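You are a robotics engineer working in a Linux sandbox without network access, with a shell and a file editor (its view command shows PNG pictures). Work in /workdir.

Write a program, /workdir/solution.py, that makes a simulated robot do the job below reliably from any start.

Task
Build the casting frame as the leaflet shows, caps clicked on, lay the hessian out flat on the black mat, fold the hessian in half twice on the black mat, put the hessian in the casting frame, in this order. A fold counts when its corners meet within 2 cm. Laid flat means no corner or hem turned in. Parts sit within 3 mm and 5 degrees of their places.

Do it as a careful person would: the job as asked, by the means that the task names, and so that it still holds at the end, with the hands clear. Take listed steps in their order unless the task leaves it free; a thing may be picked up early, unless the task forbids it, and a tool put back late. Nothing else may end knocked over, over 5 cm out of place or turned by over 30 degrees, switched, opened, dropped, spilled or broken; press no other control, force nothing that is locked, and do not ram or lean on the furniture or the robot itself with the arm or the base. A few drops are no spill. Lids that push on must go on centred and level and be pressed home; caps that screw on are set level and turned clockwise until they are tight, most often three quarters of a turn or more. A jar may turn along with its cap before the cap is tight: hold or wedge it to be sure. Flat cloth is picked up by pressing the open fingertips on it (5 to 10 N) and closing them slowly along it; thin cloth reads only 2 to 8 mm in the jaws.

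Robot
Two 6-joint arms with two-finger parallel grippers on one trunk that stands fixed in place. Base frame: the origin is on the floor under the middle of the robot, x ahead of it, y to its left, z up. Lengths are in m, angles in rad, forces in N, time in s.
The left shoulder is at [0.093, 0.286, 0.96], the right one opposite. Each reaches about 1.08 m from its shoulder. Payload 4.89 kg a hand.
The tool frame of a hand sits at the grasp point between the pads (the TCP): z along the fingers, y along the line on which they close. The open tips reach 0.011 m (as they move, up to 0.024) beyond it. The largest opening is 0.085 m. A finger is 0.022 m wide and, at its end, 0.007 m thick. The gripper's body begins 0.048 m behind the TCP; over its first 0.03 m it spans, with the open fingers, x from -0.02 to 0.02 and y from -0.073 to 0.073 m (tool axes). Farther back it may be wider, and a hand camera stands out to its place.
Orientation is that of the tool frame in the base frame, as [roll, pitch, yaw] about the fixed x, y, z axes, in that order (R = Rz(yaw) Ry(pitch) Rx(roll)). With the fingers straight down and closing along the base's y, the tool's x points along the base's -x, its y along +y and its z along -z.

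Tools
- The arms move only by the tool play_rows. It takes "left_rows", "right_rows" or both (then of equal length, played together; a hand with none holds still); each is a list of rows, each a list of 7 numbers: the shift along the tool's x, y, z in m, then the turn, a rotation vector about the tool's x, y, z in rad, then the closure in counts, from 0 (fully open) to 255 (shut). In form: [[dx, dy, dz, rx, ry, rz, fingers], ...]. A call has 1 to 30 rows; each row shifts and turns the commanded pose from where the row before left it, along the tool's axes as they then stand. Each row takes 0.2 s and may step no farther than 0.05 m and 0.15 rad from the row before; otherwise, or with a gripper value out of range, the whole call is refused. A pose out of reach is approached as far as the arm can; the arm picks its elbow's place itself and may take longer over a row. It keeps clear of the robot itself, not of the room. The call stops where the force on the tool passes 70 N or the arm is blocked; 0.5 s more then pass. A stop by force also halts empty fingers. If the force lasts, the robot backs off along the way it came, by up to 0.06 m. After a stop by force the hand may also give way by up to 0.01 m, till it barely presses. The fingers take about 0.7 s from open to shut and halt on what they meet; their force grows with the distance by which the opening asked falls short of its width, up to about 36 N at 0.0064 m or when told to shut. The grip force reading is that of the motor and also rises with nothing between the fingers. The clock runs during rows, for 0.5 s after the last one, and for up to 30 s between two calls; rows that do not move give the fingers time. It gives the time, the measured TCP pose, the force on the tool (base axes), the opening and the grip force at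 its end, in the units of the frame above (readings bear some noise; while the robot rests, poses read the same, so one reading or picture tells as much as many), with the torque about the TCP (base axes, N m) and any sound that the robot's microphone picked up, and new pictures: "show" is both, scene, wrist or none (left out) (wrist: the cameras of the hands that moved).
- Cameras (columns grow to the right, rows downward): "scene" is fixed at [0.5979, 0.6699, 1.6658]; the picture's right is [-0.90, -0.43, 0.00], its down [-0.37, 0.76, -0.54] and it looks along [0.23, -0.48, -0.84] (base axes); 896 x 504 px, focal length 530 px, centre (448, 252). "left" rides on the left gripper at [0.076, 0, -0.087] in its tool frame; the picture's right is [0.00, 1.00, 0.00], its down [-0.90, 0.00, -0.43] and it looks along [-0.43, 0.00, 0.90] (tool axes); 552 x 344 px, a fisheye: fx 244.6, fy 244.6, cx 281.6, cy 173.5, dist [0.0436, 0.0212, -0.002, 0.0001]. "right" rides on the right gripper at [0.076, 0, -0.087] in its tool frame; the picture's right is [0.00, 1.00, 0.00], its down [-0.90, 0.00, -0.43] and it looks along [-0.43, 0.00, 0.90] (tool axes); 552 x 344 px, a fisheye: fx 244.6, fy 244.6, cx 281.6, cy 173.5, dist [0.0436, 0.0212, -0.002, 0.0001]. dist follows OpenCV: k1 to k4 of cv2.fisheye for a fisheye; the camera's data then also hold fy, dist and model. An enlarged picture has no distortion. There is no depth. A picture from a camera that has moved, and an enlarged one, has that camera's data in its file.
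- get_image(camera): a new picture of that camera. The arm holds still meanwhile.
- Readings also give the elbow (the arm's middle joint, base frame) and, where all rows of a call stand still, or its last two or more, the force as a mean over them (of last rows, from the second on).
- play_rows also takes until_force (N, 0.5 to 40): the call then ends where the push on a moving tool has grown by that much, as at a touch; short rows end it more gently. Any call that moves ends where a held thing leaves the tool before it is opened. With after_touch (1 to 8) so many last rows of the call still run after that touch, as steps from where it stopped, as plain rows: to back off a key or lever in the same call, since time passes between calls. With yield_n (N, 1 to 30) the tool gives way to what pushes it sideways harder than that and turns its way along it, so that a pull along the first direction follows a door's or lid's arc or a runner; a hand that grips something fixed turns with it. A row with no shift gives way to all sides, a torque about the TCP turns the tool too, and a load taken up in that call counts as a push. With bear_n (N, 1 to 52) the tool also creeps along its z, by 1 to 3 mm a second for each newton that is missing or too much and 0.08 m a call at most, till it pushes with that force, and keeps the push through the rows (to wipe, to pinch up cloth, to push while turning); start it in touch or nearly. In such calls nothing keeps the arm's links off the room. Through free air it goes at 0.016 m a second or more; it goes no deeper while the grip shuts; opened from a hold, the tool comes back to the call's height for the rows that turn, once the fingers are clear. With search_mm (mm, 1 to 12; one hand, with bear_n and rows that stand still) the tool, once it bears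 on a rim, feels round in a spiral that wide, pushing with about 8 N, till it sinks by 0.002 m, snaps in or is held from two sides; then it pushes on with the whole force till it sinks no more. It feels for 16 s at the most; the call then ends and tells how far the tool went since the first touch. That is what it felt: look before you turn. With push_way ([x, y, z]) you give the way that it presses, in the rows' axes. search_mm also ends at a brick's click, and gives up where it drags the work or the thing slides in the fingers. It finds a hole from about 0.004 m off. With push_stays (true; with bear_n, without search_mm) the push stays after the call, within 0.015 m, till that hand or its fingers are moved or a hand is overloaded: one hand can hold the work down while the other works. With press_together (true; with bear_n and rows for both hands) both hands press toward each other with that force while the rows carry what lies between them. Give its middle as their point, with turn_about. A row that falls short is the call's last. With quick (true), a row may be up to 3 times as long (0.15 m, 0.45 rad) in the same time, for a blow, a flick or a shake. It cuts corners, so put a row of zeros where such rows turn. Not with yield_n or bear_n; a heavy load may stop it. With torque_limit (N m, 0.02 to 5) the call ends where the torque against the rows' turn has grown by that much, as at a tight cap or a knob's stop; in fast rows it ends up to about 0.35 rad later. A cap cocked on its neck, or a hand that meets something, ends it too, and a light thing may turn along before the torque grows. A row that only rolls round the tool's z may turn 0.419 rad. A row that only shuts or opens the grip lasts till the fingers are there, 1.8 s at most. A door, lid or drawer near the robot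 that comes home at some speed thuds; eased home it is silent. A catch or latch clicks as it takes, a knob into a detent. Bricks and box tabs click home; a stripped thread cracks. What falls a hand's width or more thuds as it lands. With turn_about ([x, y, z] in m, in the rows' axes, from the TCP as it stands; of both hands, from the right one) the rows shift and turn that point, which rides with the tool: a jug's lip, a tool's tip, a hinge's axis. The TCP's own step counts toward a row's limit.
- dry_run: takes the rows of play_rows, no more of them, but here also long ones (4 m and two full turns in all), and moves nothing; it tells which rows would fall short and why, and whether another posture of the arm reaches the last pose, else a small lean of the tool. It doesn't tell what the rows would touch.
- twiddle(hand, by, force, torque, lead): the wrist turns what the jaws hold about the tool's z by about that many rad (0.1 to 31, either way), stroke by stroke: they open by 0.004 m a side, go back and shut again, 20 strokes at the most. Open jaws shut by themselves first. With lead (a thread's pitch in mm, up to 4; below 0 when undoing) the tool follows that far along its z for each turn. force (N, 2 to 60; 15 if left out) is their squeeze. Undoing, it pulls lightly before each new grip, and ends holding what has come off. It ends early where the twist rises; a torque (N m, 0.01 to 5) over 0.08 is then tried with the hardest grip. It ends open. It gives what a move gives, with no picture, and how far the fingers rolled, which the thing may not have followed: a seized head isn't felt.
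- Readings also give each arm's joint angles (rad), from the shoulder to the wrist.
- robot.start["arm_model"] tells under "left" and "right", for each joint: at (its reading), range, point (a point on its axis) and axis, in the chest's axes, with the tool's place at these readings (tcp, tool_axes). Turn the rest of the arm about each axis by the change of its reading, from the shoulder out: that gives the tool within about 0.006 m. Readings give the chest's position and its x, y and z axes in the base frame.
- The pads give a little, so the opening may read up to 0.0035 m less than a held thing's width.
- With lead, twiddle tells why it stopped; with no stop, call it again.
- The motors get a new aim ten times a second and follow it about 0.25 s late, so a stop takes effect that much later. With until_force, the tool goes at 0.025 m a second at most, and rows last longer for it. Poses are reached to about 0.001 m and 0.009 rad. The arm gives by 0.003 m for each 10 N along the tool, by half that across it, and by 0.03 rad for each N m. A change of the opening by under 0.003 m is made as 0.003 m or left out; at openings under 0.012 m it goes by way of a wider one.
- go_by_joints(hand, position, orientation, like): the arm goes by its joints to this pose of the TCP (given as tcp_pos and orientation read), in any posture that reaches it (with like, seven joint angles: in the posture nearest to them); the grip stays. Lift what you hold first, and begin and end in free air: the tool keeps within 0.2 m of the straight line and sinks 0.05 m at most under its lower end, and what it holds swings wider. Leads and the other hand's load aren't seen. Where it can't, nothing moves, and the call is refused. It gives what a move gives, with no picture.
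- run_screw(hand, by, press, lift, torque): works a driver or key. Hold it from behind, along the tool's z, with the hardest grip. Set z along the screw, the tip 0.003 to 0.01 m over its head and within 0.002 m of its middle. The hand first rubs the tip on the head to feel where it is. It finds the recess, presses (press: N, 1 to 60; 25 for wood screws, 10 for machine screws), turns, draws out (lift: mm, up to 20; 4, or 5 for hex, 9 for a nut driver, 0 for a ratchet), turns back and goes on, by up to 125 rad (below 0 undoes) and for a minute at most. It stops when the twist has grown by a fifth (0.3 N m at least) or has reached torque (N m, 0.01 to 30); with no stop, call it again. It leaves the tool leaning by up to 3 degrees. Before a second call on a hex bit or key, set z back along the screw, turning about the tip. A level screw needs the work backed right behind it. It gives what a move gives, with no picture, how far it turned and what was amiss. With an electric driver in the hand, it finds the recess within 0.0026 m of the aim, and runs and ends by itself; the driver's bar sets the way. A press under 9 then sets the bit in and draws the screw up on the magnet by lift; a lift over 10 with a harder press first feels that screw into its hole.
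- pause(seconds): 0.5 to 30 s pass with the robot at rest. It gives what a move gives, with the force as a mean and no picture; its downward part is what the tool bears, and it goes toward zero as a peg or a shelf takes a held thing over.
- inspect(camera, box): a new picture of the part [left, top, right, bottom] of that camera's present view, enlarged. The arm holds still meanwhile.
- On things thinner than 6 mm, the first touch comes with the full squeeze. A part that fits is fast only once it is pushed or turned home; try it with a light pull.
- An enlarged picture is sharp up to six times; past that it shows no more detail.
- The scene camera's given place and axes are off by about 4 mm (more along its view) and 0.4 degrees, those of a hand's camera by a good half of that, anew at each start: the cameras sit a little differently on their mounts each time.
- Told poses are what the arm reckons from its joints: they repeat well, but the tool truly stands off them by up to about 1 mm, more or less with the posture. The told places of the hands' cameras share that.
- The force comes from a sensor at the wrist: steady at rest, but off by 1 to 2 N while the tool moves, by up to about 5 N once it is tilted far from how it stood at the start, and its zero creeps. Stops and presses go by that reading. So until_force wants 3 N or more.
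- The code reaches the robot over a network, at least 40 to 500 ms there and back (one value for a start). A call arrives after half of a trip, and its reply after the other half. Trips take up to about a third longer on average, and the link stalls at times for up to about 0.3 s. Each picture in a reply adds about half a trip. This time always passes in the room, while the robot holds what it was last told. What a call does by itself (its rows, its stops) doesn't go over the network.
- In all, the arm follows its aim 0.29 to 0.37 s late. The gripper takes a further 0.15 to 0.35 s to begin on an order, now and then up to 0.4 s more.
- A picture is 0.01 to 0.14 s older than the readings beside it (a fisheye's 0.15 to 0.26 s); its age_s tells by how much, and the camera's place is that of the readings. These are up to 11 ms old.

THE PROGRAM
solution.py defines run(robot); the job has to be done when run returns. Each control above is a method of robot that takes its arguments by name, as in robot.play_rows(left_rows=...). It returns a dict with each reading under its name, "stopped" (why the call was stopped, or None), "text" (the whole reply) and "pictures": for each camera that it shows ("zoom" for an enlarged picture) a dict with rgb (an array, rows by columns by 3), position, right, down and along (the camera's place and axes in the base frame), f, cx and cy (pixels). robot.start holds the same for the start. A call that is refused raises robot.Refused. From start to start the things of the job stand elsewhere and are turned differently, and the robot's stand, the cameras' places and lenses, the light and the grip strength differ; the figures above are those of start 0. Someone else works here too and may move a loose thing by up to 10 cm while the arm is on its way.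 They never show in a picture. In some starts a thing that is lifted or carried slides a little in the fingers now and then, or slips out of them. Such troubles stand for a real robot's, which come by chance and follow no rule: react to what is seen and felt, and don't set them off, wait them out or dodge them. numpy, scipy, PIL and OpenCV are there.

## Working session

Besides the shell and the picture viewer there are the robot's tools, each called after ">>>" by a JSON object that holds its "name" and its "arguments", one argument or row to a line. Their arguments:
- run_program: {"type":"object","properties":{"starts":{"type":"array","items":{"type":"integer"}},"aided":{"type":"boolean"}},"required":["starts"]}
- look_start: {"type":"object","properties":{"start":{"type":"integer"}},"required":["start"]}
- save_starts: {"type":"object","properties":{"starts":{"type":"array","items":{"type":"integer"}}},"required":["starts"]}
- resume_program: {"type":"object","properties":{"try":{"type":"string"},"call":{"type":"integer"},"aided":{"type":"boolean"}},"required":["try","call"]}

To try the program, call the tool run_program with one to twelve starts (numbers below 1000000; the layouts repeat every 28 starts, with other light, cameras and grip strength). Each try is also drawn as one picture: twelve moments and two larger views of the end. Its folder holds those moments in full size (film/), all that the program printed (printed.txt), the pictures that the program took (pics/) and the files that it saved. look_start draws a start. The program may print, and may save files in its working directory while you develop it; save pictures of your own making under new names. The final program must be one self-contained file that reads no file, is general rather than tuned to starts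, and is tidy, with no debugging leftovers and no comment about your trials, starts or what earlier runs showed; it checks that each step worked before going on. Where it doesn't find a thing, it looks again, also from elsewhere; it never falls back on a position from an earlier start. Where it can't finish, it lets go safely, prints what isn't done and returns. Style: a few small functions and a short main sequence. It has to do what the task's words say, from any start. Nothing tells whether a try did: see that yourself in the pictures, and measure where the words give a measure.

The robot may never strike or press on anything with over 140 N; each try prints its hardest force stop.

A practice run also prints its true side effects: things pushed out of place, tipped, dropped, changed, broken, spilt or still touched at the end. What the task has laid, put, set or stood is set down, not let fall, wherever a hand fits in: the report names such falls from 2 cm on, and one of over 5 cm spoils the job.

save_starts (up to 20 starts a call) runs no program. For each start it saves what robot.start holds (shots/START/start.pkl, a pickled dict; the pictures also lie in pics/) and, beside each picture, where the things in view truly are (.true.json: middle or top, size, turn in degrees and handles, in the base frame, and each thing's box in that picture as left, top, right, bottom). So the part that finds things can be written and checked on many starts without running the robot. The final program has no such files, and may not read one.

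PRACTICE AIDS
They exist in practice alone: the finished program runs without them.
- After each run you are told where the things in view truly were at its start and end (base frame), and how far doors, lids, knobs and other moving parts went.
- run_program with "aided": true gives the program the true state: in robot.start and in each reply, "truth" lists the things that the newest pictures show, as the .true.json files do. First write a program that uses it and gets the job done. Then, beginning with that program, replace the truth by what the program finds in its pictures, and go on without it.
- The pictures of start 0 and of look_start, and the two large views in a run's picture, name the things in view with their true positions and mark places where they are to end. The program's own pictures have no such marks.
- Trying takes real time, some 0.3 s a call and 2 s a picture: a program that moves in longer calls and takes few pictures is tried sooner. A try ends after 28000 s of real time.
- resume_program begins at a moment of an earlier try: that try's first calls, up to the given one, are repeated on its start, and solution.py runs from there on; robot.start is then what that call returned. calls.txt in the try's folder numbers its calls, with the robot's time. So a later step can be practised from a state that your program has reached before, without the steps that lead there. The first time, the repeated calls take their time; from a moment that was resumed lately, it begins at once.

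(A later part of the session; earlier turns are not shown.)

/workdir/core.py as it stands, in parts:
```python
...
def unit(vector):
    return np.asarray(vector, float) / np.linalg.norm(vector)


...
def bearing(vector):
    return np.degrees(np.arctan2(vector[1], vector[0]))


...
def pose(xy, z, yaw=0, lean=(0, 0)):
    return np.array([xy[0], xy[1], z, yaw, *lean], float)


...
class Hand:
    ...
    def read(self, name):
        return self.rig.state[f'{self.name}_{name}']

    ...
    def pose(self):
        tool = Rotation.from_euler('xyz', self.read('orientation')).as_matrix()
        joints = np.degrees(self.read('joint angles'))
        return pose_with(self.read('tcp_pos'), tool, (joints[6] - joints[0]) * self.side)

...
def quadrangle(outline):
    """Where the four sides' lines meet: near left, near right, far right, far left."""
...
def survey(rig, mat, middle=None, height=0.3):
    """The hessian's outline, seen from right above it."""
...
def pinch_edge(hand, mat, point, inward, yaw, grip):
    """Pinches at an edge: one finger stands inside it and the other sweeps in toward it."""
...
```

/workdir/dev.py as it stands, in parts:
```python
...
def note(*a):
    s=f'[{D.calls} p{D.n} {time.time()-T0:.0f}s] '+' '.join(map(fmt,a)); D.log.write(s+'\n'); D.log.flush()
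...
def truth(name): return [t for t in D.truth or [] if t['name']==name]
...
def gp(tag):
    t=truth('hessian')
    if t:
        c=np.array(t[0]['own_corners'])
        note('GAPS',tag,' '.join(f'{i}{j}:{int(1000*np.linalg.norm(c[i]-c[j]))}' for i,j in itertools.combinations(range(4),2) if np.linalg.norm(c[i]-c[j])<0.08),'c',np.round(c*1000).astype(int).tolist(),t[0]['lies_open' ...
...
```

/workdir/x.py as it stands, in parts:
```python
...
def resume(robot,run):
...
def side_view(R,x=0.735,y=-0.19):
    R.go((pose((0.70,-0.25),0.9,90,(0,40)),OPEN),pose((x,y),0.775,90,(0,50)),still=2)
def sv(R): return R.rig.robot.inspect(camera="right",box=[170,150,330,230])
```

```bash
cd /workdir && cat src/b_see.py && cat x.py dev.py drv_cloth1.py
```

```text
# ---------------------------------------------------------------- finding the frame's parts

# hole: from the middle; tongue: below the top; redness and darkest: against the base's wood; contrast: against the table
Fence = namedtuple('Fence', 'name length hole tongue redness darkest contrast')
LONG = Fence('long fence', 0.248, 0.108, 0.018, (0.13, 0.55), -3, 0.2)
SHORT = Fence('short fence', 0.218, 0.093, 0.0, (-0.36, -0.07), -0.75, 0.4)
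THICK, TALL, TONGUE = 0.018, 0.036, 0.026           # a fence's section, and the length of a tongue
CAP = 0.018                                         # a cap's width and height
INLAY = np.array([0.097, 0.082])                    # half the size of the blue inlay
INLAY_TOP, BASE_TOP, PIN_TOP = 0.019, 0.018, 0.066  # above the table
Frame = namedtuple('Frame', 'centre yaw table wood')    # wood: the shades of the base's rim


def inlay_outline(picture, z):
    """The outline of the blue patch that has the inlay's size, or None."""
    rgb = cv2.GaussianBlur(picture['rgb'].astype(np.float32), (0, 0), 0.9)
    for outline in blobs(rgb[..., 2] > rgb[..., 0], 3000) + blobs(shades(picture)[..., 1] > 0.12, 3000):
        size = sorted(cv2.minAreaRect(np.float32(on_plane(picture, outline, z)[:, :2]))[1], reverse=True)
        if np.abs(size / (2 * INLAY) - 1).max() < 0.2:
            return outline[::max(1, len(outline) // 200)]
    return None


def inlay_guess(picture, outline, z):
    centre, size, yaw = cv2.minAreaRect(np.float32(on_plane(picture, outline, z)[:, :2]))
    return np.array([*centre, z, nearest(yaw + 90 * (size[1] > size[0]), 0)])


def fit_inlay(views, guess):
    """From (picture, outline) pairs: the inlay's x, y, z and yaw, the error of the camera's mount, the misfit."""
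    def misfit(p):
        local = [(on_plane(remounted(picture, p[4:]), outline, p[2]) - p[:3]) @ spin(p[3]) for picture, outline in views]
        return 1000 * np.r_[(np.abs(np.vstack(local)[:, :2]) - INLAY).max(1), p[4:7], 0.6 * p[7:]]
    best = least_squares(misfit, np.r_[guess, np.zeros(6)], loss='soft_l1', x_scale=np.r_[[1e-3] * 3, 0.1, [1e-3] * 6])
    return best.x[:4], best.x[4:], np.percentile(np.abs(best.fun), 80) / 1000


def rim_shades(pictures, inlay):
    """The shades of the bare wood round the inlay."""
    rim = [[(side * (INLAY[0] + 0.012), y, 0) for y in np.linspace(-0.06, 0.06, 9)] for side in (1, -1)]
    points = inlay[:3] + np.array(rim) @ spin(inlay[3]).T
    return np.nanmedian([sample(picture, shades(picture), points) for picture in pictures], (0, 1, 2))


def standing_edges(kind, gap):
    """For each edge of a fence's top, points just inside and just outside it; the origin is the top's middle."""
    run, edges = np.linspace(-1, 1, 24), []
    for sign in (1, -1):
        ring = np.array([*heading(172 * run), 0 * run]).T
        edges += [[np.c_[run * (kind.length / 2 - TONGUE), 0 * run + sign * (THICK / 2 + d), 0 * run] for d in (-gap, gap)],
                  [np.c_[0 * run + sign * (kind.length / 2 + d), run * 0.006, 0 * run - kind.tongue] for d in (-gap, gap)],
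                  [ring * (0.0037 - d) + (sign * kind.hole, 0, -kind.tongue) for d in (-gap, gap)]]
    return np.array(edges)


def fallen_edges(kind, gap):
    """The same for a fence on its side, its top toward -y: the sides, the tongues' ends and the shoulders."""
    run, edges = np.linspace(-1, 1, 24), []
    tongues = TALL / 4 if kind.tongue else -TALL / 4
    for sign in (1, -1):
        edges += [[np.c_[run * (kind.length / 2 - TONGUE), 0 * run + sign * (TALL / 2 + d), 0 * run] for d in (-gap, gap)]]
        edges += [[np.c_[0 * run + sign * (end + d), y + run * 0.006, 0 * run] for d in (-gap, gap)]
                  for end, y in ((kind.length / 2, tongues), (kind.length / 2 - TONGUE, -tongues))]
    return np.array(edges)


def edge_steps(picture, image, edges, origins, turns):
    """For fences at several places: the image's mean step from outside to inside across each edge."""
    points = origins[:, None] + edges.reshape(-1, 3) @ turns.swapaxes(1, 2)
    values = sample(picture, image, points).reshape(len(points), *edges.shape)
    return np.nan_to_num(values[:, :, 0] - values[:, :, 1]).mean(2)


def fit_fence(picture, kind, middle, turn, spread, edges=standing_edges):
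    """Lays a fence on the picture's edges, starting from its upper face's middle and its axes.

    Gives the shift (m) and the turn (degrees) in those axes, which spread limits, and the steps in
    colour across the three pairs of edges.
    """
    def steps(moves, gap):
        turns = turn @ Rotation.from_rotvec(moves[:, 3:], degrees=True).as_matrix()
        return edge_steps(picture, image, edges(kind, gap), middle + moves[:, :3] @ turn.T, turns)
    image, random = shades(picture), np.random.default_rng(0)
    pixel = np.linalg.norm(middle - picture['position']) / picture['f']
    trials = random.uniform(-1, 1, (3000, 6)) * spread
    for gap in np.geomspace(0.0025, max(0.0004, 0.8 * pixel), 9):
        elite = trials[np.argsort(-np.sqrt(np.linalg.norm(steps(trials, gap), axis=-1)) @ np.tile([2, 1, 1], 2))[:40]]
        trials = elite[random.integers(20, size=500)] + 0.6 * np.subtract(*elite[random.integers(40, size=(2, 500))])
    best = np.median(elite, 0)
    return best, steps(best[None], 0.002)[0].reshape(2, 3, 3).swapaxes(0, 1)


def fit_level(picture, kind, middle, yaw, spread, edges):
    """x, y and yaw of a level fence whose upper face's middle is near a point, and the steps across its edges."""
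    move, steps = fit_fence(picture, kind, middle, spin(yaw), (*spread[:2], 0, 0, 0, spread[2]), edges)
    return np.array([*(middle + spin(yaw) @ move[:3])[:2], yaw + move[5]]), steps


def strips(mask, grid, length, beyond, beside, least):
    """Middles and yaws of the mask's strips of a length; what goes on beyond or beside one counts against it."""
    def kernel(yaw):
        along, across, _ = np.abs(plane_grid((0, 0), 0.15, 0, grid[1, 0, 0] - grid[0, 0, 0]) @ spin(yaw)).transpose(2, 0, 1)
        parts = ((1, (across < 0.007) & (along < length / 2)),
                 (-beyond, (across < 0.007) & (np.abs(along - length / 2 - 0.016) < 0.009)),
                 (-beside, (np.abs(across - 0.034) < 0.004) & (along < length / 2)))
        return np.float32(sum(weight * part / part.sum() for weight, part in parts))
    yaws = np.arange(-150, 30, 2.0)
    scores = np.array([cv2.filter2D(np.float32(mask), -1, kernel(yaw)) for yaw in yaws])
    while scores.max() > least:
        turn, row, column = np.unravel_index(scores.argmax(), scores.shape)
        note('strip', scores.max(), grid[row, column], yaws[turn]) if beside else 0
        along, across, _ = np.abs((grid - grid[row, column]) @ spin(yaws[turn])).transpose(2, 0, 1)
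        scores[:, (along < 0.15) & (across < 0.017 + beside * 0.02)] = 0
        yield grid[row, column], yaws[turn]


def fence_shades(picture, frame, z):
    """A level grid of points in view, and their redness and light against the base's wood."""
    grid = plane_grid(on_plane(picture, (276, 250), z), 0.42, z, 0.002)
    redness, _, light = cv2.split(np.nan_to_num(sample(picture, shades(picture), grid) - frame.wood, nan=-5))
    return grid, redness, light


def see_fences(picture, kind, frame):
    """x, y and yaw of the fences of a kind that stand on the table."""
    grid, redness, light = fence_shades(picture, frame, frame.table + TALL)
    ridge = cv2.morphologyEx(light, cv2.MORPH_TOPHAT, disc(15)) > kind.contrast
    found = []
    for middle, yaw in strips(ridge & (redness > kind.redness[0]) & (redness < kind.redness[1]), grid, kind.length, 0.25, 0, 0.55):
        fence, steps = fit_level(picture, kind, middle, yaw, (0.022, 0.006, 3), standing_edges)
        sides, ends, holes = steps[..., 2]
        if min(sides.min(), ends.max(), holes.max()) > 0.22:
            found.append(fence)
    return found


def see_strays(picture, kind, frame):
    """x, y and yaw of what has the colour and the length of a kind of fence, however it lies; the likeliest first."""
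    grid, redness, light = fence_shades(picture, frame, frame.table + (THICK + TALL) / 2)
    mask = (redness > kind.redness[0]) * (redness < kind.redness[1]) * np.clip(light - kind.darkest, 0, 1)
    found = []
    for middle, yaw in strips(mask, grid, kind.length - 0.01, 0.6, 0.5, 0.73):
        along, across, _ = np.abs((grid - middle) @ spin(yaw)).transpose(2, 0, 1)
        dx, dy, x, y = cv2.fitLine(np.float32(grid[(mask > 0.7) & (along < 0.085) & (across < 0.028)][:, :2]), cv2.DIST_L2, 0, 0.001, 0.001).ravel()
        found.append(np.array([x, y, nearest(bearing((dx, dy)), yaw)], float))
    return found


def on_its_side(picture, kind, stray, table):
    """x, y and yaw of a stray fence if it lies flat on its side, or None."""
    def plainness(fit):
        sides, ends, shoulders = fit[1][..., 2]
        return min(sides.max(), *ends, *shoulders)
    best = max((fit_level(picture, kind, np.r_[stray[:2], table + THICK], stray[2] + turn, (0.015, 0.015, 5), fallen_edges)
                for turn in (0, 180)), key=plainness)
    note('on its side', best[0], best[1][..., 2].ravel())
    return best[0] if plainness(best) > 0.25 else None


def see_caps(picture, z):
    """The middles of the red caps, taken to lie at a height."""
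    redness = shades(picture)[..., 0]
    found = []
    for outline in blobs(cv2.morphologyEx(np.uint8(redness > 0.72), cv2.MORPH_OPEN, disc(3)), 25):
        pixel, size, _ = cv2.minAreaRect(outline)
        middle = on_plane(picture, pixel, z)
        size = np.array(size) / picture['f'] * ((middle - picture['position']) @ picture['along'])
        if 0.8 * CAP < size.min() and size.max() < 1.9 * CAP and 1 < outline.min() and outline.max() < len(redness) - 2:
            found.append(middle)
    return found
from dev import *
import glob
def resume(robot,run):
    g=rig_for(robot); st=os.path.basename(os.getcwd())
    f=[f for f in glob.glob(f'/workdir/runs/{run}_*/state.pk')]
    f=f[0] if len(f)==1 else [a for a in f if a.split('/')[-2].split('_')[1]==st.split('_')[-1]][0]
    F,mat,e=pickle.load(open(f,'rb')); pickle.dump((F,mat,e),open('state.pk','wb'))
    g.left.mount_error,g.left.cast,g.right.cast=e if len(e)==3 else (e,np.array((0.04,-0.03,0)),np.array((0.04,-0.03,0)))
    if len(F)==3:
        P=[pickle.load(open(os.path.dirname(f)+'/p00%d.pkl'%i,'rb')) for i in range(2,7)]
        F=(*F,rim_shades(P,np.r_[F[0],F[2]+INLAY_TOP,F[1]]))
    return g,g.left,g.right,Frame(*F),Mat(*mat)
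def side_view(R,x=0.735,y=-0.19):
    R.go((pose((0.70,-0.25),0.9,90,(0,40)),OPEN),pose((x,y),0.775,90,(0,50)),still=2)
def sv(R): return R.rig.robot.inspect(camera="right",box=[170,150,330,230])
"""development hooks: logging, saving of pictures, truth"""
import sys,pickle,time,os
sys.path.insert(0,'/workdir')
import numpy as np, core
from core import *
np.set_printoptions(precision=4,suppress=True,linewidth=200)
T0=time.time()
class D: n=0; calls=0; truth=None; rig=None; log=open('log.txt','w'); quiet=()
def fmt(a):
    if isinstance(a,Hand): return f"{a.name[0].upper()}{np.round(a.pose[:3],4)}{np.round(a.pose[3:],1)} F{a.read('force')} T{a.read('ft_torque')} w={a.width}"
    if isinstance(a,(float,np.floating)): return '%.4f'%a
    return str(a).replace('\n','')
def note(*a):
    s=f'[{D.calls} p{D.n} {time.time()-T0:.0f}s] '+' '.join(map(fmt,a)); D.log.write(s+'\n'); D.log.flush()
core.note=note
class Spy:
    def __init__(s,r): s.r=r; s.start=r.start; s.Refused=r.Refused
    def __getattr__(s,k):
        f=getattr(s.r,k)
        def call(**kw):
            rep=f(**kw); D.calls+=1
            if rep.get('truth'): D.truth=rep['truth']
            if k in('inspect','get_image'):
                D.n+=1; p=dict(list(rep['pictures'].values())[0]); p['truth']=rep.get('truth'); p['cam']=kw['camera']
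                if D.rig: p['read']={k:v for k,v in D.rig.state.items() if k not in('pictures','text','arm_model','truth')}; p['cast']=getattr(D.rig,kw['camera']).cast if kw['camera']!='scene' else None; p['err']=getattr(D.rig,kw['camera']).mount_error.copy() if kw['camera']!='scene' else None
                pickle.dump(p,open('p%03d.pkl'%D.n,'wb'))
            else:
                ex={a:v for a,v in rep.items() if 'joints allow' not in a and not a.startswith(('stops so','stopped in','left_','right_','chest','time_s','text','pictures','truth')) and v is not None and 'as much as was asked' not in str(v)}
                if ex: note('   *',str(ex)[:300])
            return rep
        return call
def rig_for(robot):
    D.rig=Rig(Spy(robot)); return D.rig
def truth(name): return [t for t in D.truth or [] if t['name']==name]
def scene(rig,P=(0.785,-0.015,0.78),r=100):
    if not hasattr(D,'sc'): D.sc=rig.robot.r.get_image(camera='scene')['pictures']['scene']; D.calls+=1
    u,v=project(D.sc,P); return rig.robot.inspect(camera='scene',box=[int(b) for b in (max(0,u-r),max(0,v-r),min(895,u+r),min(503,v+r))])
core.truth=truth
def diag_truth():
    t=truth('hessian')
    if not t: return None
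    c=np.array(t[0]['own_corners']); return np.linalg.norm(c[0]-c[2])-np.linalg.norm(c[1]-c[3])
core.diag_truth=diag_truth
def gp(tag):
    t=truth('hessian')
    if t:
        c=np.array(t[0]['own_corners'])
        note('GAPS',tag,' '.join(f'{i}{j}:{int(1000*np.linalg.norm(c[i]-c[j]))}' for i,j in itertools.combinations(range(4),2) if np.linalg.norm(c[i]-c[j])<0.08),'c',np.round(c*1000).astype(int).tolist(),t[0]['lies_open'],t[0]['top_z'])
core.gp=gp
def G(g,t): g.robot.get_image(camera='scene'); gp(t)
core.G=G
core.rig_for=rig_for
def save_state(rig,F,mat): pickle.dump((tuple(F),tuple(mat),(rig.left.mount_error,rig.left.cast,rig.right.cast)),open('state.pk','wb'))
core.save_state=save_state
import sys; sys.path.insert(0,'/workdir')
import dev, core
core.build_frame=lambda *a:None
whole=core.fold_into_frame
def once(*a):
    core.TRIES=1; whole(*a)
core.fold_into_frame=once
def run(robot):
    core.run(robot)
```

```bash
cd /workdir && cat src/c_frame.py
```

```text
# ---------------------------------------------------------------- building the frame

LOOKOUTS = [pose((0.84, 0.22), 1.12, 0, (8, 0)), pose((0.70, 0.38), 1.10), pose((0.74, 0.0), 1.10),
            pose((0.78, 0.50), 1.08, -90), pose((0.80, 0.15), 1.05, -130)]
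TRAVEL = 0.13           # height of the TCP over the table on the way
REACH = 1.12            # from an arm's root to the farthest thing that it takes
TRIES = 5
GIVE = np.array([0.00012, 0.00012, 0, 0, 0, 1.2])       # how far a hand yields for each N and N m


def rise(hand, z):
    if hand.pose[2] < z:
        hand.shift(0, 0, z - hand.pose[2])


def park(hand):
    """Takes a hand up and out to its own side."""
    aside = pose((0.6, 0.36 * hand.side), 1.0, -30 * hand.side)
    if apart(hand.pose, aside) > 0.01:
        rise(hand, 0.88)
        hand.go(pose((hand.pose[0] * 0.8 + 0.12, 0.27 * hand.side), max(hand.pose[2], 0.95), hand.pose[3]), (aside, OPEN))


def search(hand, see, what, lookouts=LOOKOUTS):
    """Looks from one place after another till see(picture) gives something."""
    for lookout in lookouts:
        hand.go((lookout, OPEN), still=1)
        found = see(hand.look(172, 172))
        if len(found):
            return found
    raise Unseen(f'no {what} is to be seen')


def camera_over(point, z, yaw, tilt=0):
    """The pose from which the upper middle of the hand's picture falls on a point."""
    at = pose(point, z, yaw, -tilt * heading(yaw))
    camera, gaze = at[:3] + axes(at) @ CAMERA, axes(at) @ (-0.26, 0, 0.97)
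    return shifted(at, (point[:3] - camera - gaze * (point[2] - camera[2]) / gaze[2])[:2])


def find_frame(hand, z=0.76):
    """Measures the base from several sides; the same pictures tell how the camera sits on the hand."""
    def see(picture):
        outline = inlay_outline(picture, z)
        return [] if outline is None else inlay_guess(picture, outline, z)
    for _ in range(TRIES):
        guess, views = search(hand, see, 'base', LOOKOUTS[1:]), []
        for yaw, height, tilt in ((60, 0.19, 12), (0, 0.17, 0), (-40, 0.24, -10), (-90, 0.19, 8), (-150, 0.17, 0)):
            hand.go(camera_over(guess, z + height, yaw, tilt), still=2)
            picture = hand.look(130, 130)
            views += [(picture, outline) for outline in [inlay_outline(picture, z)] if outline is not None]
        if len(views) >= 4:
            inlay, error, misfit = fit_inlay(views, guess)
            note('frame', inlay, error * 1000, misfit)
            if misfit < 0.0012:
                hand.mount_error += error
                return Frame(inlay[:2], inlay[3], inlay[2] - INLAY_TOP, rim_shades([picture for picture, _ in views], inlay))
    raise Stuck('the base could not be measured')


def on_frame(frame, x, y, height):
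    return np.r_[frame.centre, frame.table] + spin(frame.yaw) @ (x, y, height)


def inset(points, frame):
    """How far points lie within the inlay's edges; below zero outside it."""
    return (INLAY - np.abs((np.asarray(points)[..., :2] - frame.centre) @ spin(frame.yaw)[:2, :2])).min(-1)


def loose(things, hand, frame):
    """Those of the things that are off the base and within the hand's reach, the nearest first."""
    return sorted((thing for thing in things if inset(thing, frame) < -0.03 and apart(thing, hand.root) < REACH), key=lambda thing: thing[0])


def close_in(hand, see, thing, lookout):
    """Looks at a thing from nearby till it is seen where it was expected; gives it, or None."""
    for _ in range(TRIES):
        hand.go(*lookout(thing), still=2)
        seen = see(hand.look())
        if not seen:
            return None
        before, thing = thing, min(seen, key=lambda other: apart(other, thing))
        note('closer', thing)
        if apart(thing, before) < 0.008:
            return thing
    return None


def grasp(hand, at, opening, width):
    """Goes along the fingers to a pose and shuts them on a part; tells whether it is in the jaws."""
    hand.go((backed(at, 0.06), opening))
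    hand.settle(backed(at, 0.032))
    if not hand.feel(at, 6):
        hand.grip(0, jaw=0.004)
        note('gripped', hand)
        if hand.holds(width):
            return True
        hand.grip(opening, jaw=0.004)
    hand.go(backed(at, 0.075))
    return False


def set_down(hand, at, table):
    """Lowers the held part onto the table and lets go."""
    rise(hand, table + TRAVEL)
    hand.go(shifted(at, (0, 0, hand.pose[2] - at[2])), shifted(at, (0, 0, 0.05)), step=0.03)
    hand.feel(shifted(at, (0, 0, -0.015)), 8)
    note('set down', hand)
    hand.grip(hand.width + 0.02, jaw=0.004)
    rise(hand, table + TRAVEL)


def staging(frame, offset, height):
    """The pose for standing a fence beyond the base, where an upright hand reaches it."""
    across = nearest(frame.yaw + 90, -60)
    return pose(on_frame(frame, 0.172, 0, 0)[:2] - offset * heading(across), frame.table + height, across)


def lift_clear(hand, stray, frame):
    """Takes a fence however it lies and lays it down in the open; tells whether the jaws got it."""
    at = pose(stray, frame.table + TIP, nearest(stray[2], -60))
    hand.go((shifted(at, (0, 0, 0.14)), 0.052), shifted(at, (0, 0, 0.09)), still=1)
    hand.feel(at)
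    hand.shift(0, 0, 0.003)
    hand.grip(0, jaw=0.004)
    note('lift clear', hand)
    held = hand.width > THICK / 2
    if not held:
        hand.grip(0.052)
    hand.shift(0, 0, 0.1, step=0.015)
    if held:
        set_down(hand, staging(frame, 0, TIP), frame.table)
    return held


def drag_clear(hand, stray, frame):
    """Presses the open fingertips on a fence and draws it into the open."""
    def pressing(middle, yaw):
        at = hand.reachable(pose(middle[:2] + 0.012 * unit(middle[:2] - hand.root[:2]), frame.table + THICK + 0.02, yaw), 0.01)
        return backed(pose(middle[:2] + 0.0005 * at[4:], frame.table + THICK, yaw, at[4:]), 0.016)
    start, goal = pressing(stray, nearest(stray[2] - 90, 0)), pressing(staging(frame, 0, 0), frame.yaw)
    hand.go((shifted(start, (0, 0, 0.11)), 0.07), shifted(start, (0, 0, 0.05)), still=1)
    hand.feel(shifted(start, (0, 0, -0.015)))
    note('pressing', hand)
    hand.go(shifted(goal, (0, 0, hand.pose[2] - start[2])), step=0.005, turn=2, bear_n=5, still=1)
    note('dragged', hand)
    rise(hand, frame.table + TRAVEL)


def hand_over(rig, frame):
    """Passes a fence that the left hand holds on its side to the right hand, which stands it beside the base."""
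    left, right = rig.left, rig.right
    spot = on_frame(frame, -0.01, -0.168, TALL)
    middle = spot + (0, 0, 0.075)
    giving = backed(pose(middle[:2] + (0.04, 0), middle[2], 0, (0, -45)), 0.014)
    taking = backed(pose(middle[:2] - (0.03, 0), middle[2], 0, (0, 45)), 0.018)
    rise(left, frame.table + TRAVEL)
    left.go(shifted(giving, (0, 0, 0.03)), giving, step=0.03, still=1)
    right.go((backed(taking, 0.2), 0.05))
    taken = left.holds(TALL) and grasp(right, taking, 0.05, THICK)
    G(rig, 'handover'); note('handover', left, right)
    if taken:
        left.grip(0.06, jaw=0.006)
        left.go(backed(giving, 0.08), shifted(backed(giving, 0.08), (0, 0.12, 0.06)))
        if right.holds(THICK):
            set_down(right, pose(spot[:2] - (0.03, 0), spot[2], 0), frame.table)
    park(right)
    if left.holds(TALL):
        set_down(left, pose(spot[:2] + (0.04, 0), frame.table + TIP, 0), frame.table)


def stand_up(rig, kind, frame, fitted):
    """Does the next thing toward standing up a fence that has fallen; fitted: (place, yaw) of those on their pins."""
    def see(picture):
        def is_fitted(stray, place, yaw):
            ends = stray[:2] + np.outer((-0.08, 0.08), heading(stray[2]))
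            seen_at = on_plane(picture, project(picture, place), frame.table + TALL)
            return np.abs((ends - seen_at[:2]) @ heading(yaw + 90)).max() < 0.016
        return [stray for stray in see_strays(picture, kind, frame)
                if apart(stray, hand.root) < REACH and not any(is_fitted(stray, *seat) for seat in fitted)]
    hand = rig.left
    stray = search(hand, see, kind.name)[0]
    hand.go(camera_over(np.r_[stray[:2], frame.table], frame.table + 0.2, nearest(stray[2], -10)), still=2)
    picture = hand.look()
    stray = next((other for other in see(picture) if apart(other, stray) < 0.03), stray)
    lying = on_its_side(picture, kind, stray, frame.table)
    note('stray', stray, lying, [(t['centre'], t['yaw'], t['tilt']) for t in truth(kind.name)])
    if lying is not None:
        stray, at = lying, pose(lying[:2] + 0.04 * heading(lying[2]), frame.table + TIP, nearest(lying[2], 0, 360))
        if hand.slack(at) > 0.008 and abs(at[3]) < 135:
            hand.go(shifted(at, (0, 0, 0.12)))
            if grasp(hand, at, TALL + 0.014, TALL):
                return hand_over(rig, frame)
    if hand.slack(pose(stray, frame.table + TIP)) < 0.008 or not lift_clear(hand, stray, frame):
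        drag_clear(hand, stray, frame)


def fence_grip(hand, fence, kind, table):
    """How far from its middle a fence is taken, and the pose and opening, tipped over it as far as the reach needs."""
    for offset, most in ((kind.hole - CAMERA[0], 30), (0.06, 60)):
        top = fence[:2] - offset * heading(fence[2])
        outward = heading(fence[2] + 90) * np.sign(heading(fence[2] + 90) @ (top - hand.root[:2]))
        for tilt in range(most):
            cos, sin = heading(tilt)
            depth = 0.022 * cos ** 2
            excess = (depth + THICK / 2 * sin) * sin / cos
            at = pose(top, table + TALL, fence[2], tilt * outward)
            at = backed(shifted(at, -excess / 2 * np.r_[cos * outward, sin]), TIP - depth)
            if hand.slack(at) > 0.009:
                return offset, at, THICK * cos + excess + 0.008
    raise Stuck(f'a {kind.name} is out of reach')


def take_fence(hand, kind, frame):
    """Takes the nearest standing fence of a kind; gives how far from its middle, or None if that failed."""
    def see(picture):
        return loose(see_fences(picture, kind, frame), hand, frame)
    def over(fence):
        hover = backed(fence_grip(hand, fence, kind, frame.table)[1], 0.075)
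        return shifted(hover, (0, 0, max(0, frame.table + TRAVEL - hover[2]))), hover
    fence = close_in(hand, see, search(hand, see, kind.name)[0], over)
    if fence is None:
        return None
    offset, at, opening = fence_grip(hand, fence, kind, frame.table)
    return offset if grasp(hand, at, opening, THICK) else None


def fence_in_hand(hand, kind, offset):
    """How far the held fence's middle lies from the TCP along the fence; None if it is not seen there."""
    at, turn = hand.pose, axes(hand.pose) @ np.diag([-1.0, 1, -1])
    move, steps = fit_fence(hand.look(100, 100), kind, at[:3] + turn @ (offset, 0, -0.003), turn, (0.02, 0.0015, 0.01, 0, 0, 0))
    _, ends, holes = np.linalg.norm(steps, axis=-1)
    note('in hand', move[:3] * 1000, np.linalg.norm(steps, axis=-1).ravel(), hand.width, [(t['centre'], t['tilt']) for t in truth(kind.name)])
    return offset + move[0] if hand.holds(THICK) and ends.max() > 0.45 and holes.max() > 0.2 else None


def jiggle(hand, radius, **options):
    """Spirals out round the hand's place and comes back."""
    at = hand.pose
    hand.go(*[shifted(at, min(1, angle / 450) * radius * heading(angle)) for angle in range(90, 811, 45)], at, still=2, **options)


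def thread(hand, kind, entry, floor, outward):
    """Lowers the held fence over its pins step by step, yielding sideways.

    An end that catches on a pin's top is jiggled onto it; one that catches lower down is drawn off the other fence.
    """
    hand.go(None, still=3)
    free, jiggles, shifts = hand.load, 0, 0
    for _ in range(100):
        load, at = hand.load - free, hand.pose
        pitching = load[3:5] @ heading(at[3] + 90)
        note('thread', hand)
        if at[2] < floor or not hand.holds(THICK) or max(jiggles, shifts) > 8:
            break
        if np.hypot(*load[:2]) > 3 or abs(load[5]) > 0.2:
            hand.shift(*(load * GIVE)[[0, 1, 2, 5]], still=2)
        elif load[2] < 2.5 and abs(pitching) < 0.16:
            hand.shift(0, 0, -0.0018, still=2)
        elif at[2] > entry - 0.006:
            jiggle(hand, 0.0018 + 0.0003 * jiggles)
            jiggles += 1
            note('caught')
        elif kind is LONG:
            break
        else:
            aside = 0.0012 * np.sign(pitching) * heading(at[3]) + 0.0006 * outward
            hand.go(shifted(at, (0, 0, 0.002)), shifted(at, (*aside, 0.002)), still=2)
            shifts += 1
            note('caught low')


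def lower_on_pin(hand, home, force):
    """Presses down toward a pose, jiggling where that is not reached; tells whether it was."""
    for radius in (0.002, 0.002, 0.003, 0.004, None):
        hand.feel(shifted(home, (0, 0, -0.012)), force)
        note('down', hand, home[:4])
        if hand.pose[2] < home[2] + 0.003:
            return True
        if radius:
            jiggle(hand, radius, bear_n=6)
            note('jiggled', hand)
    return False


def press_home(hand, kind, place, yaw):
    """Presses both ends of a fence down with the shut fingertips; tells whether they lie at their height."""
    heights = []
    for end in (1, -1):
        at = pose(place[:2] + end * (kind.hole - 0.03) * heading(yaw), place[2] + TIP, yaw)
        hand.go((shifted(at, (0, 0, 0.035)), 0), shifted(at, (0, 0, 0.02)))
        lower_on_pin(hand, at, 15)
        heights.append(hand.pose[2] - at[2])
        rise(hand, at[2] + 0.035)
    note('pressed home', np.array(heights) * 1000, [(t['centre'], t['tilt']) for t in truth(kind.name)])
    return np.abs(heights).max() < 0.004


def seat_fence(hand, kind, offset, place, yaw, frame):
    """Lowers the held fence onto its two pins, its top's middle to a place; tells whether it is on them."""
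    hand.go(pose(place[:2] - offset * heading(yaw), frame.table + TRAVEL, yaw), still=2, step=0.03)
    offset = fence_in_hand(hand, kind, offset)
    if offset is None:
        return False
    home = pose(place[:2] - offset * heading(yaw), place[2] + 0.002, yaw)
    entry, outward = home[2] + PIN_TOP - BASE_TOP - TALL / 2 + kind.tongue, unit(place[:2] - frame.centre)
    hand.settle(shifted(home, (0, 0, entry + 0.008 - home[2])))
    thread(hand, kind, entry, home[2] + 0.005, outward)
    if hand.pose[2] > entry - 0.006 or not hand.holds(THICK):
        return False
    hand.feel(shifted(hand.pose, (0, 0, -0.012)), 6)
    hand.shift(*0.0022 * outward, still=1)
    note('home', hand, home[:4])
    hand.grip(0.032, jaw=0.005)
    rise(hand, place[2] + 0.07)
    if not any(press_home(hand, kind, place, yaw) for _ in range(3)):
        raise Stuck(f'a {kind.name} is jammed on its pins')
    rise(hand, frame.table + TRAVEL)
    return True


def fit_a_fence(rig, kind, place, yaw, frame, fitted):
    """Brings a fence onto its pins; one that can only be taken with a leaning hand is first stood nearer."""
    hand = rig.left
    for _ in range(3 * TRIES):
        try:
            offset = take_fence(hand, kind, frame)
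        except Unseen:
            stand_up(rig, kind, frame, fitted)
            continue
        if offset is None:
            continue
        spot, lean = hand.pose, np.hypot(*hand.pose[4:])
        rise(hand, frame.table + TRAVEL)
        if lean < 28 and hand.holds(THICK) and seat_fence(hand, kind, offset, place, yaw, frame):
            return
        if hand.holds(THICK):
            set_down(hand, spot if lean < 28 else staging(frame, offset, TALL), frame.table)
        else:
            note('LOST', truth(kind.name))
    raise Stuck(f'a {kind.name} would not go on its pins')


def pins(frame):
    """Where the middles of the four caps belong."""
    return [on_frame(frame, x * LONG.hole, y * SHORT.hole, BASE_TOP + TALL + CAP / 2) for x in (1, -1) for y in (-1, 1)]


def cap_grip(cap, caps, frame):
    """The pose at which the fingers, coming down beside a cap, stay clearest of the other caps and the frame."""
    def room(aside, yaw):
        fingers = [cap[:2] + side * out * heading(yaw + 90) + (aside + along) * heading(yaw)
                   for side in (-1, 1) for out in (0.016, 0.028) for along in (-0.011, 0, 0.011)]
        to_frame = inset(fingers, frame) if inset(cap, frame) > 0 else -0.033 - inset(fingers, frame)
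        clear = min([0.008, *to_frame] + [apart(fingers, other).min() - CAP / 2 for other in caps if apart(other, cap) > 0.012])
        return clear - 1e-5 * abs(yaw + 90) - 0.7 * abs(aside)
    aside, yaw = max(itertools.product((0, -0.004, 0.004), frame.yaw + np.arange(-135, 45, 15)), key=lambda grip: room(*grip))
    return pose(cap[:2] + aside * heading(yaw), cap[2] - CAP / 2 + 0.004 + TIP, yaw)


def take_cap(hand, frame, edge):
    """Takes a loose cap from the table or from between the fences; gives the way from its middle to the TCP, or None."""
    def see(picture):
        def seen_at(points, height):
            return on_plane(picture, project(picture, points), frame.table + height + CAP / 2)
        seen = [cap for cap in see_caps(picture, frame.table + CAP / 2)
                if apart(cap, seen_at(pins(frame), 0)).min() > 0.012 and cap[0] > edge]
        caps[:] = [cap for cap in (seen_at(cap, INLAY_TOP) for cap in seen) if inset(cap, frame) > 0] + loose(seen, hand, frame)
        return caps
    def over(cap):
        at = cap_grip(cap, caps, frame)
        return [shifted(at, (*0.05 * heading(at[3]), 0.0825))]
    caps = []
    cap = close_in(hand, see, search(hand, see, 'loose cap', LOOKOUTS[1:] + LOOKOUTS[:1])[0], over)
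    if cap is not None:
        at = cap_grip(cap, caps, frame)
        if grasp(hand, at, CAP + 0.012, CAP):
            return at[:3] - cap
    return None


def fit_a_cap(hand, pin, frame, edge):
    for _ in range(2 * TRIES):
        offset = take_cap(hand, frame, edge)
        if offset is None:
            continue
        spot = hand.pose
        rise(hand, frame.table + 0.11)
        home = np.r_[pin + offset, spot[3], 0, 0]
        hand.go(shifted(home, (0, 0, 0.03)), step=0.03)
        hand.settle(shifted(home, (0, 0, 0.018)))
        note('cap above', hand, [(t['centre'], t['tilt']) for t in truth('pin cap')])
        hand.rig.sounds.clear()
        if hand.holds(CAP) and lower_on_pin(hand, home, 18) and 'snap' in hand.rig.sounds:
            hand.grip(0.03, jaw=0.005)
            rise(hand, frame.table + 0.11)
            return
        note('CAP FAILED', hand, hand.rig.sounds)
        if hand.holds(CAP):
            set_down(hand, spot, frame.table)
    raise Stuck('a cap would not click on')


def bare_pins(hand, frame):
    """The pins on which no cap is seen, from whichever side."""
    bare = pins(frame)
    for yaw in (0, -90, 60):
        if bare:
            hand.go((camera_over(on_frame(frame, 0, 0, TALL), frame.table + 0.24, yaw), OPEN), still=2)
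            caps = see_caps(hand.look(140, 140), bare[0][2])
            bare = [pin for pin in bare if all(apart(cap, pin) > 0.006 for cap in caps)]
            note('bare', len(bare))
    return bare


def build_frame(rig, frame, edge):
    hand = rig.left
    for kind, x, y, yaw in ((LONG, 0, SHORT.hole, frame.yaw), (SHORT, LONG.hole, 0, nearest(frame.yaw + 90, -60))):
        seats = [(on_frame(frame, side * x, side * y, BASE_TOP + TALL), yaw) for side in (-1, 1)]
        for done, seat in enumerate(seats):
            fit_a_fence(rig, kind, *seat, frame, seats[:done])
    bare = pins(frame)
    for _ in range(TRIES):
        for pin in bare:
            fit_a_cap(hand, pin, frame, edge)
        bare = bare_pins(hand, frame)
        if not bare:
            return
    raise Stuck('a cap will not stay on')
```

View /workdir/start0/pics/000_scene.png

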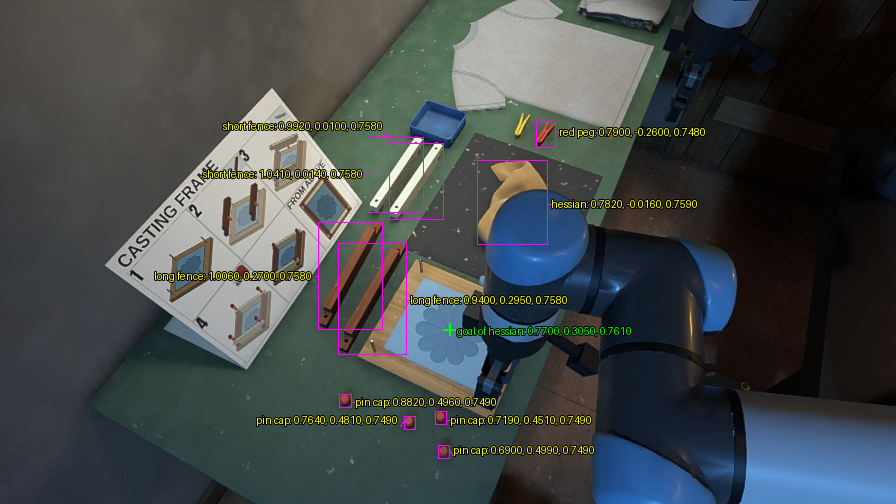

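```bash
cd /workdir && ls -t | head -150 | tr '\n' ' '; echo; cat solution.py; cat t_lay2.py; cat sm.py; cat sp.py
```

```text
__pycache__ runs solution.py core.py t_loop.py drv_cloth1.py src t_inf2.py t_sh.py t_inf.py sz.py drv_once.py ed.py x.py x_old.py t_lay2.py t_st.py t_seg2.py t_seg.py dev.py lp.py sp.py solution_089.py v core_old.py t_mat2.py t_mat.py final.py drv_mess.py lay.py t_cor.py t_ev.py drv_cloth.py sc.py t_len.py sm.py drv_full.py t_stray.py t_stray3.py t_stray2.py t_moved.py t_col.py t_fallen.py drv_frame.py src_076 st.py lf.sh lq.sh log.txt sv.py lg.sh outl.py ortho.py mk.py ms.py t_lay.py t_pinch.py m.py lib.py sh.py kin.py tile.py shots pics start0 
import sys; sys.path.insert(0,'/workdir')
from x import *
def run(robot):
    g,L,R,F,mat=resume(robot,'100')
    c=quadrangle(survey(g,mat,np.array((0.775,-0.035)),0.19)); gp('fold2'); note(c)
    fold, inward = c[:2].mean(0), bearing(c[0] - c[1]) - 90
    L.go(pose(fold, mat.z + 0.14, inward - 90))
    side_view(R,0.725,-0.2)
    def s(t): sv(R); note(t,L); gp(t)
    s('before')
    grip=FOLD_GRIP; way, opening = heading(inward), grip.inside + grip.outside
    at = pose(fold + way * (grip.inside - opening / 2), mat.z + 0.001, inward-90, grip.tilt * way)
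    touch(g, {L: backed(at, TIP)}, opening); s('touch')
    L.go(shifted(L.pose, grip.draw * way), step=0.002, still=1, bear_n=grip.force); s('drawn')
    for o in (0.023,0.014,0):
        L.go((shifted(L.pose,way*(L.opening-o)/2),o),jaw=0.003,still=2,bear_n=grip.force); s('closing')
import sys,glob,re,ast,numpy as np,itertools
# corners 2 and 3 (the upper half) against the lower half's mean, in mm
for d in sorted(glob.glob(f'runs/{sys.argv[1]}_*'),key=lambda d:int(d.split('start')[1])):
    out=[]
    for l in open(d+'/log.txt'):
        m=re.search(r'GAPS (\w+).* c (\[\[.*\]\])',l)
        if 'SLIPPED' in l: break
        if ' pinch L' in l and out: out.append('w'+l.split('w=')[1].strip()[3:])
        if not m or not re.search(sys.argv[2],m[1]): continue
        c=np.array(ast.literal_eval(m[2])); r=np.round(c-c[:2].mean(0)).astype(int)
        out.append(m[1][:4]+(f' {(c[1]-c[0])[:2].tolist()}{(c[2]-c[3])[:2].tolist()}' if m[1]=='fold1' else f' {r[3][:2].tolist()}{r[2][:2].tolist()}').replace(', ',','))
    print(d.split('start')[1],' '.join(out))
import sys,pickle,cv2,numpy as np,glob
# sm.py cols width run:pic ...
cols,w=int(sys.argv[1]),int(sys.argv[2]); ims=[]
for a in sys.argv[3:]:
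    r,n=a.split(':'); d=glob.glob(f'runs/{r}*')[0] if '_' not in r else glob.glob('runs/'+r.replace('_','_start'))[0]
    p=pickle.load(open(f'{d}/p{int(n):03d}.pkl','rb')); im=p['rgb'][...,::-1]; im=cv2.resize(im,(w,w)) if im.shape[0]==im.shape[1] else cv2.resize(im,(w,int(w*im.shape[0]/im.shape[1])))
    im=np.pad(im,((0,w-im.shape[0]),(0,0),(0,0))).copy(); cv2.putText(im,a,(4,14),0,0.5,(0,255,255),1); ims.append(im)
while len(ims)%cols: ims.append(ims[0]*0)
cv2.imwrite('v/a.jpg',np.vstack([np.hstack(ims[i:i+cols]) for i in range(0,len(ims),cols)]),[1,88])
import sys,cv2,numpy as np,glob,os
# sp.py cols width run_start first last : the pictures that a try took
cols,w=int(sys.argv[1]),int(sys.argv[2]); fs=sorted(glob.glob('runs/'+sys.argv[3].replace('_','_start')+'/pics/*_zoom.png'),key=lambda f:int(os.path.basename(f).split('_')[0]))
ims=[]
for i,f in list(enumerate(fs))[int(sys.argv[4]):int(sys.argv[5]) if len(sys.argv)>5 else None]:
    im=cv2.resize(cv2.imread(f),(w,w),interpolation=cv2.INTER_AREA); cv2.putText(im,f'{i} #{os.path.basename(f)[:-9]}',(4,14),0,0.45,(0,255,255),1); ims.append(im)
while len(ims)%cols: ims.append(ims[0]*0)
cv2.imwrite('v/a.jpg',np.vstack([np.hstack(ims[i:i+cols]) for i in range(0,len(ims),cols)]),[1,88]); print(len(fs))
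```

```bash
cd /workdir && python3 t_lay2.py 098 'fold2|pinched|released|gripped|frame' ; python3 t_lay2.py 100 'fold2|pinched|released|gripped|frame' | cut -c1-260 | head -40; nproc
```

```text
100 fold [5,4][0,2] w048 pinc [9,5][6,3] rele [-10,3][-11,1] grip [-4,5][-4,1] fram [3,4][4,0]
101 fold [5,7][1,8] w044 pinc [6,7][4,8] rele [-12,2][-14,0] grip [-8,5][-10,2] fram [-2,4][-2,1]
104 fold [3,10][0,8] w06 pinc [6,10][4,8] rele [-13,3][-13,1] grip [-9,4][-8,2] fram [-2,5][2,2]
106 fold [0,6][-2,6] w06 pinc [2,8][-10,14] rele [-20,-5][-32,-28] grip [-24,5][-40,-5]
109 fold [4,8][0,8] w05 pinc [6,10][2,10] rele [-16,0][-16,-2] grip [-12,4][-15,0] fram [-2,5][-4,0]
110 fold [2,8][-2,6] w043 pinc [4,8][2,8] rele [-13,2][-13,0] grip [-6,4][-8,0] fram [-2,4][0,0]
111 fold [1,8][-6,10] w059 pinc [2,8][-2,10] rele [-17,-1][-18,-2] grip [-26,2][-30,10]
112 fold [10,0][2,2] w044 pinc [12,1][8,3] rele [-14,4][-14,2] grip [-31,6][-37,10] fram [-30,42][-32,36]
106 fold [12,6][8,6] w06 pinc [14,6][8,6] rele [-18,2][-25,-8] grip [-14,9][-19,-3] fram [0,6][-4,-6]
111 fold [0,6][-2,6] w049 pinc [2,6][0,6] rele [-7,4][-8,2] grip [-6,4][-7,2] fram [2,4][2,2]
112 fold [12,5][6,3] w061 pinc [16,4][8,3] rele [-8,3][-8,-3] grip [-4,4][-4,-3] fram [2,5][4,-1]
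113 fold [2,4][-3,6] w048 pinc [4,4][-1,7] rele [-9,4][-12,-2] grip [-5,4][-8,-2] fram [2,4][0,-2]
114 fold [30,6][18,10] w023 w026 w023
115 fold [2,4][-2,4] w03 w042 pinc [6,2][5,2] rele [0,0][0,-2] grip [-1,-2][-1,-2] fram [8,0][10,1]
116 fold [0,8][-8,10] w039 pinc [0,8][-32,26] rele [-12,1][-32,-33]
117 fold [18,0][14,-2] w053 pinc [18,1][14,-2] rele [-14,4][-18,-2]
118 fold [-1,8][-11,10] w031 w031 w031
119 fold [-2,5][-6,5] w04 pinc [0,6][-26,23] rele [-8,0][-30,-32]
2
```

```bash
cd /workdir && cat > xv.py <<'EOF'
from x import *
def variant(n):
    f='/workdir/counter.txt'; k=int(open(f).read()); open(f,'w').write(str(k+1)); return k%n
def rel(g,tag):
    g.robot.get_image(camera='scene'); c=np.array(truth('hessian')[0]['own_corners'])*1000; r=np.round(c-c[:2].mean(0)).astype(int)
    gap=max(np.linalg.norm(a-b) for a,b in itertools.combinations(c,2))
    s=f'{tag} {(r[1]-r[0])[:2].tolist()} {r[3][:2].tolist()}{r[2][:2].tolist()} max{gap:.0f} w{g.left.width*1000:.1f}'.replace(', ',',')
    note('REL',s); print(s); gp(tag)
def src_run():
    return open('/workdir/src_run.txt').read().strip()
EOF
cat > solution.py <<'EOF'
import sys; sys.path.insert(0,'/workdir')
from xv import *
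V=[(Grip(0.021,0.014,35,5,0),0),(Grip(0.021,0.014,10,5,0.006),0.03),(Grip(0.032,0.014,10,5,0),0),(Grip(0.013,0.014,25,5,0),0),(Grip(0.021,0.014,0,10,0),0),(Grip(0.021,0.014,10,5,0.006),-0.03)]
def run(robot):
    g,L,R,F,mat=resume(robot,'100')
    grip,off=V[variant(len(V))]; print(grip,off)
    c=quadrangle(survey(g,mat,np.array((0.775,-0.035)),0.19)); rel(g,'fold2')
    fold, inward = c[:2].mean(0)+off*unit(c[0]-c[1]), bearing(c[0] - c[1]) - 90
    L.go(pose(fold, mat.z + 0.14, inward - 90))
    pinch_edge(L, mat, fold, inward, inward - 90, grip); rel(g,'pinched')
    side_view(R,0.725,-0.2); sv(R)
EOF
echo 0 > counter.txt
```

```text
(no output)
```

>>> {"name": "resume_program", "arguments": {
  "try": "100_start116",
  "call": 102,
  "aided": true
}}

```text
start 116: the program ran to its end; ended at 252 s after 12 calls; force stops 0; side effects: scrim is still touched; picture: runs/102_start116/film.png
truly, at the start (base frame, m): long fence middle [0.937, 0.266, 0.759], turned -89.0 degrees; short fence middle [0.994, 0.053, 0.758], turned -89.0 degrees; long fence middle [1.011, 0.34, 0.758], turned -80.0 degrees; short fence middle [1.046, 0.035, 0.758], turned -92.0 degrees; pin cap middle [0.717, 0.454, 0.749], turned 26.0 degrees; pin cap middle [0.734, 0.499, 0.749], turned -10.0 degrees; pin cap middle [0.688, 0.491, 0.749], turned -3.0 degrees; pin cap middle [0.872, 0.452, 0.749], turned 25.0 degrees; hessian middle [0.782, -0.016, 0.759], its own corners [[0.764, 0.093, 0.743], [0.796, -0.004, 0.743], [0.867, -0.114, 0.743], [0.679, -0.031, 0.743]], 35% lying open; black mat top [0.785, -0.015, 0.742], turned -90.0 degrees; casting frame top [0.77, 0.305, 0.761], turned -90.0 degrees; red peg middle [0.79, -0.26, 0.748], turned -95.0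 degrees
truly, at the end (base frame, m): long fence middle [0.937, 0.266, 0.759], turned -89.0 degrees; short fence middle [0.994, 0.053, 0.758], turned -89.0 degrees; long fence middle [1.011, 0.34, 0.758], turned -80.0 degrees; short fence middle [1.046, 0.035, 0.758], turned -92.0 degrees; pin cap middle [0.717, 0.454, 0.749], turned 26.0 degrees; pin cap middle [0.734, 0.499, 0.749], turned -10.0 degrees; pin cap middle [0.688, 0.491, 0.749], turned -3.0 degrees; pin cap middle [0.872, 0.452, 0.749], turned 25.0 degrees; hessian middle [0.781, -0.034, 0.746], its own corners [[0.843, 0.022, 0.744], [0.844, 0.019, 0.743], [0.844, 0.028, 0.757], [0.849, 0.028, 0.749]], 26% lying open; black mat top [0.785, -0.015, 0.742], turned -90.0 degrees; casting frame top [0.77, 0.305, 0.761], turned -90.0 degrees; red peg middle [0.79, -0.26, 0.748], turned -95.0 degrees; yellow peg middle [0.85, -0.26, 0.748], turned -86.0 degrees; blue tin middle [1.03, -0.17, 0.757], turned -90.0 degrees; grey t-shirt middle [0.894, -0.53, 0.742], its own corners (two of the hem, then the upper outer ends) [[0.634, -0.712, 0.742], [0.634, -0.348, 0.743], [1.021, -0.255, 0.743], [1.021, -0.805, 0.743]], the middle of its top edge [1.118, -0.53, 0.742], 100% lying open
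Grip(inside=0.021, outside=0.014, tilt=35, force=5, draw=0) 0
fold2 [2,-4] [0,8][-8,10] max19 w85.0
pinched [0,-4] [6,8][-2,8] max17 w3.5
```

>>> {"name": "resume_program", "arguments": {
  "try": "100_start116",
  "call": 102,
  "aided": true
}}

```text
start 116: the program ran to its end; ended at 253 s after 13 calls; force stops 0; side effects: scrim is still touched; picture: runs/103_start116/film.png
truly, at the start (base frame, m): long fence middle [0.937, 0.266, 0.759], turned -89.0 degrees; short fence middle [0.994, 0.053, 0.758], turned -89.0 degrees; long fence middle [1.011, 0.34, 0.758], turned -80.0 degrees; short fence middle [1.046, 0.035, 0.758], turned -92.0 degrees; pin cap middle [0.717, 0.454, 0.749], turned 26.0 degrees; pin cap middle [0.734, 0.499, 0.749], turned -10.0 degrees; pin cap middle [0.688, 0.491, 0.749], turned -3.0 degrees; pin cap middle [0.872, 0.452, 0.749], turned 25.0 degrees; hessian middle [0.782, -0.016, 0.759], its own corners [[0.764, 0.093, 0.743], [0.796, -0.004, 0.743], [0.867, -0.114, 0.743], [0.679, -0.031, 0.743]], 35% lying open; black mat top [0.785, -0.015, 0.742], turned -90.0 degrees; casting frame top [0.77, 0.305, 0.761], turned -90.0 degrees; red peg middle [0.79, -0.26, 0.748], turned -95.0 degrees
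truly, at the end (base frame, m): long fence middle [0.937, 0.266, 0.759], turned -89.0 degrees; short fence middle [0.994, 0.053, 0.758], turned -89.0 degrees; long fence middle [1.011, 0.34, 0.758], turned -80.0 degrees; short fence middle [1.046, 0.035, 0.758], turned -92.0 degrees; pin cap middle [0.717, 0.454, 0.749], turned 26.0 degrees; pin cap middle [0.734, 0.499, 0.749], turned -10.0 degrees; pin cap middle [0.688, 0.491, 0.749], turned -3.0 degrees; pin cap middle [0.872, 0.452, 0.749], turned 25.0 degrees; hessian middle [0.78, -0.034, 0.747], its own corners [[0.842, 0.022, 0.744], [0.843, 0.019, 0.743], [0.84, 0.027, 0.755], [0.846, 0.028, 0.748]], 24% lying open; black mat top [0.785, -0.015, 0.742], turned -90.0 degrees; casting frame top [0.77, 0.305, 0.761], turned -90.0 degrees; red peg middle [0.79, -0.26, 0.748], turned -95.0 degrees; yellow peg middle [0.85, -0.26, 0.748], turned -86.0 degrees; blue tin middle [1.03, -0.17, 0.757], turned -90.0 degrees; grey t-shirt middle [0.894, -0.53, 0.742], its own corners (two of the hem, then the upper outer ends) [[0.634, -0.712, 0.742], [0.634, -0.348, 0.743], [1.021, -0.255, 0.743], [1.021, -0.805, 0.743]], the middle of its top edge [1.118, -0.53, 0.742], 100% lying open
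Grip(inside=0.021, outside=0.014, tilt=10, force=5, draw=0.006) 0.03
fold2 [2,-4] [0,8][-8,10] max19 w85.0
pinched [0,-4] [4,8][-2,8] max15 w4.7
```

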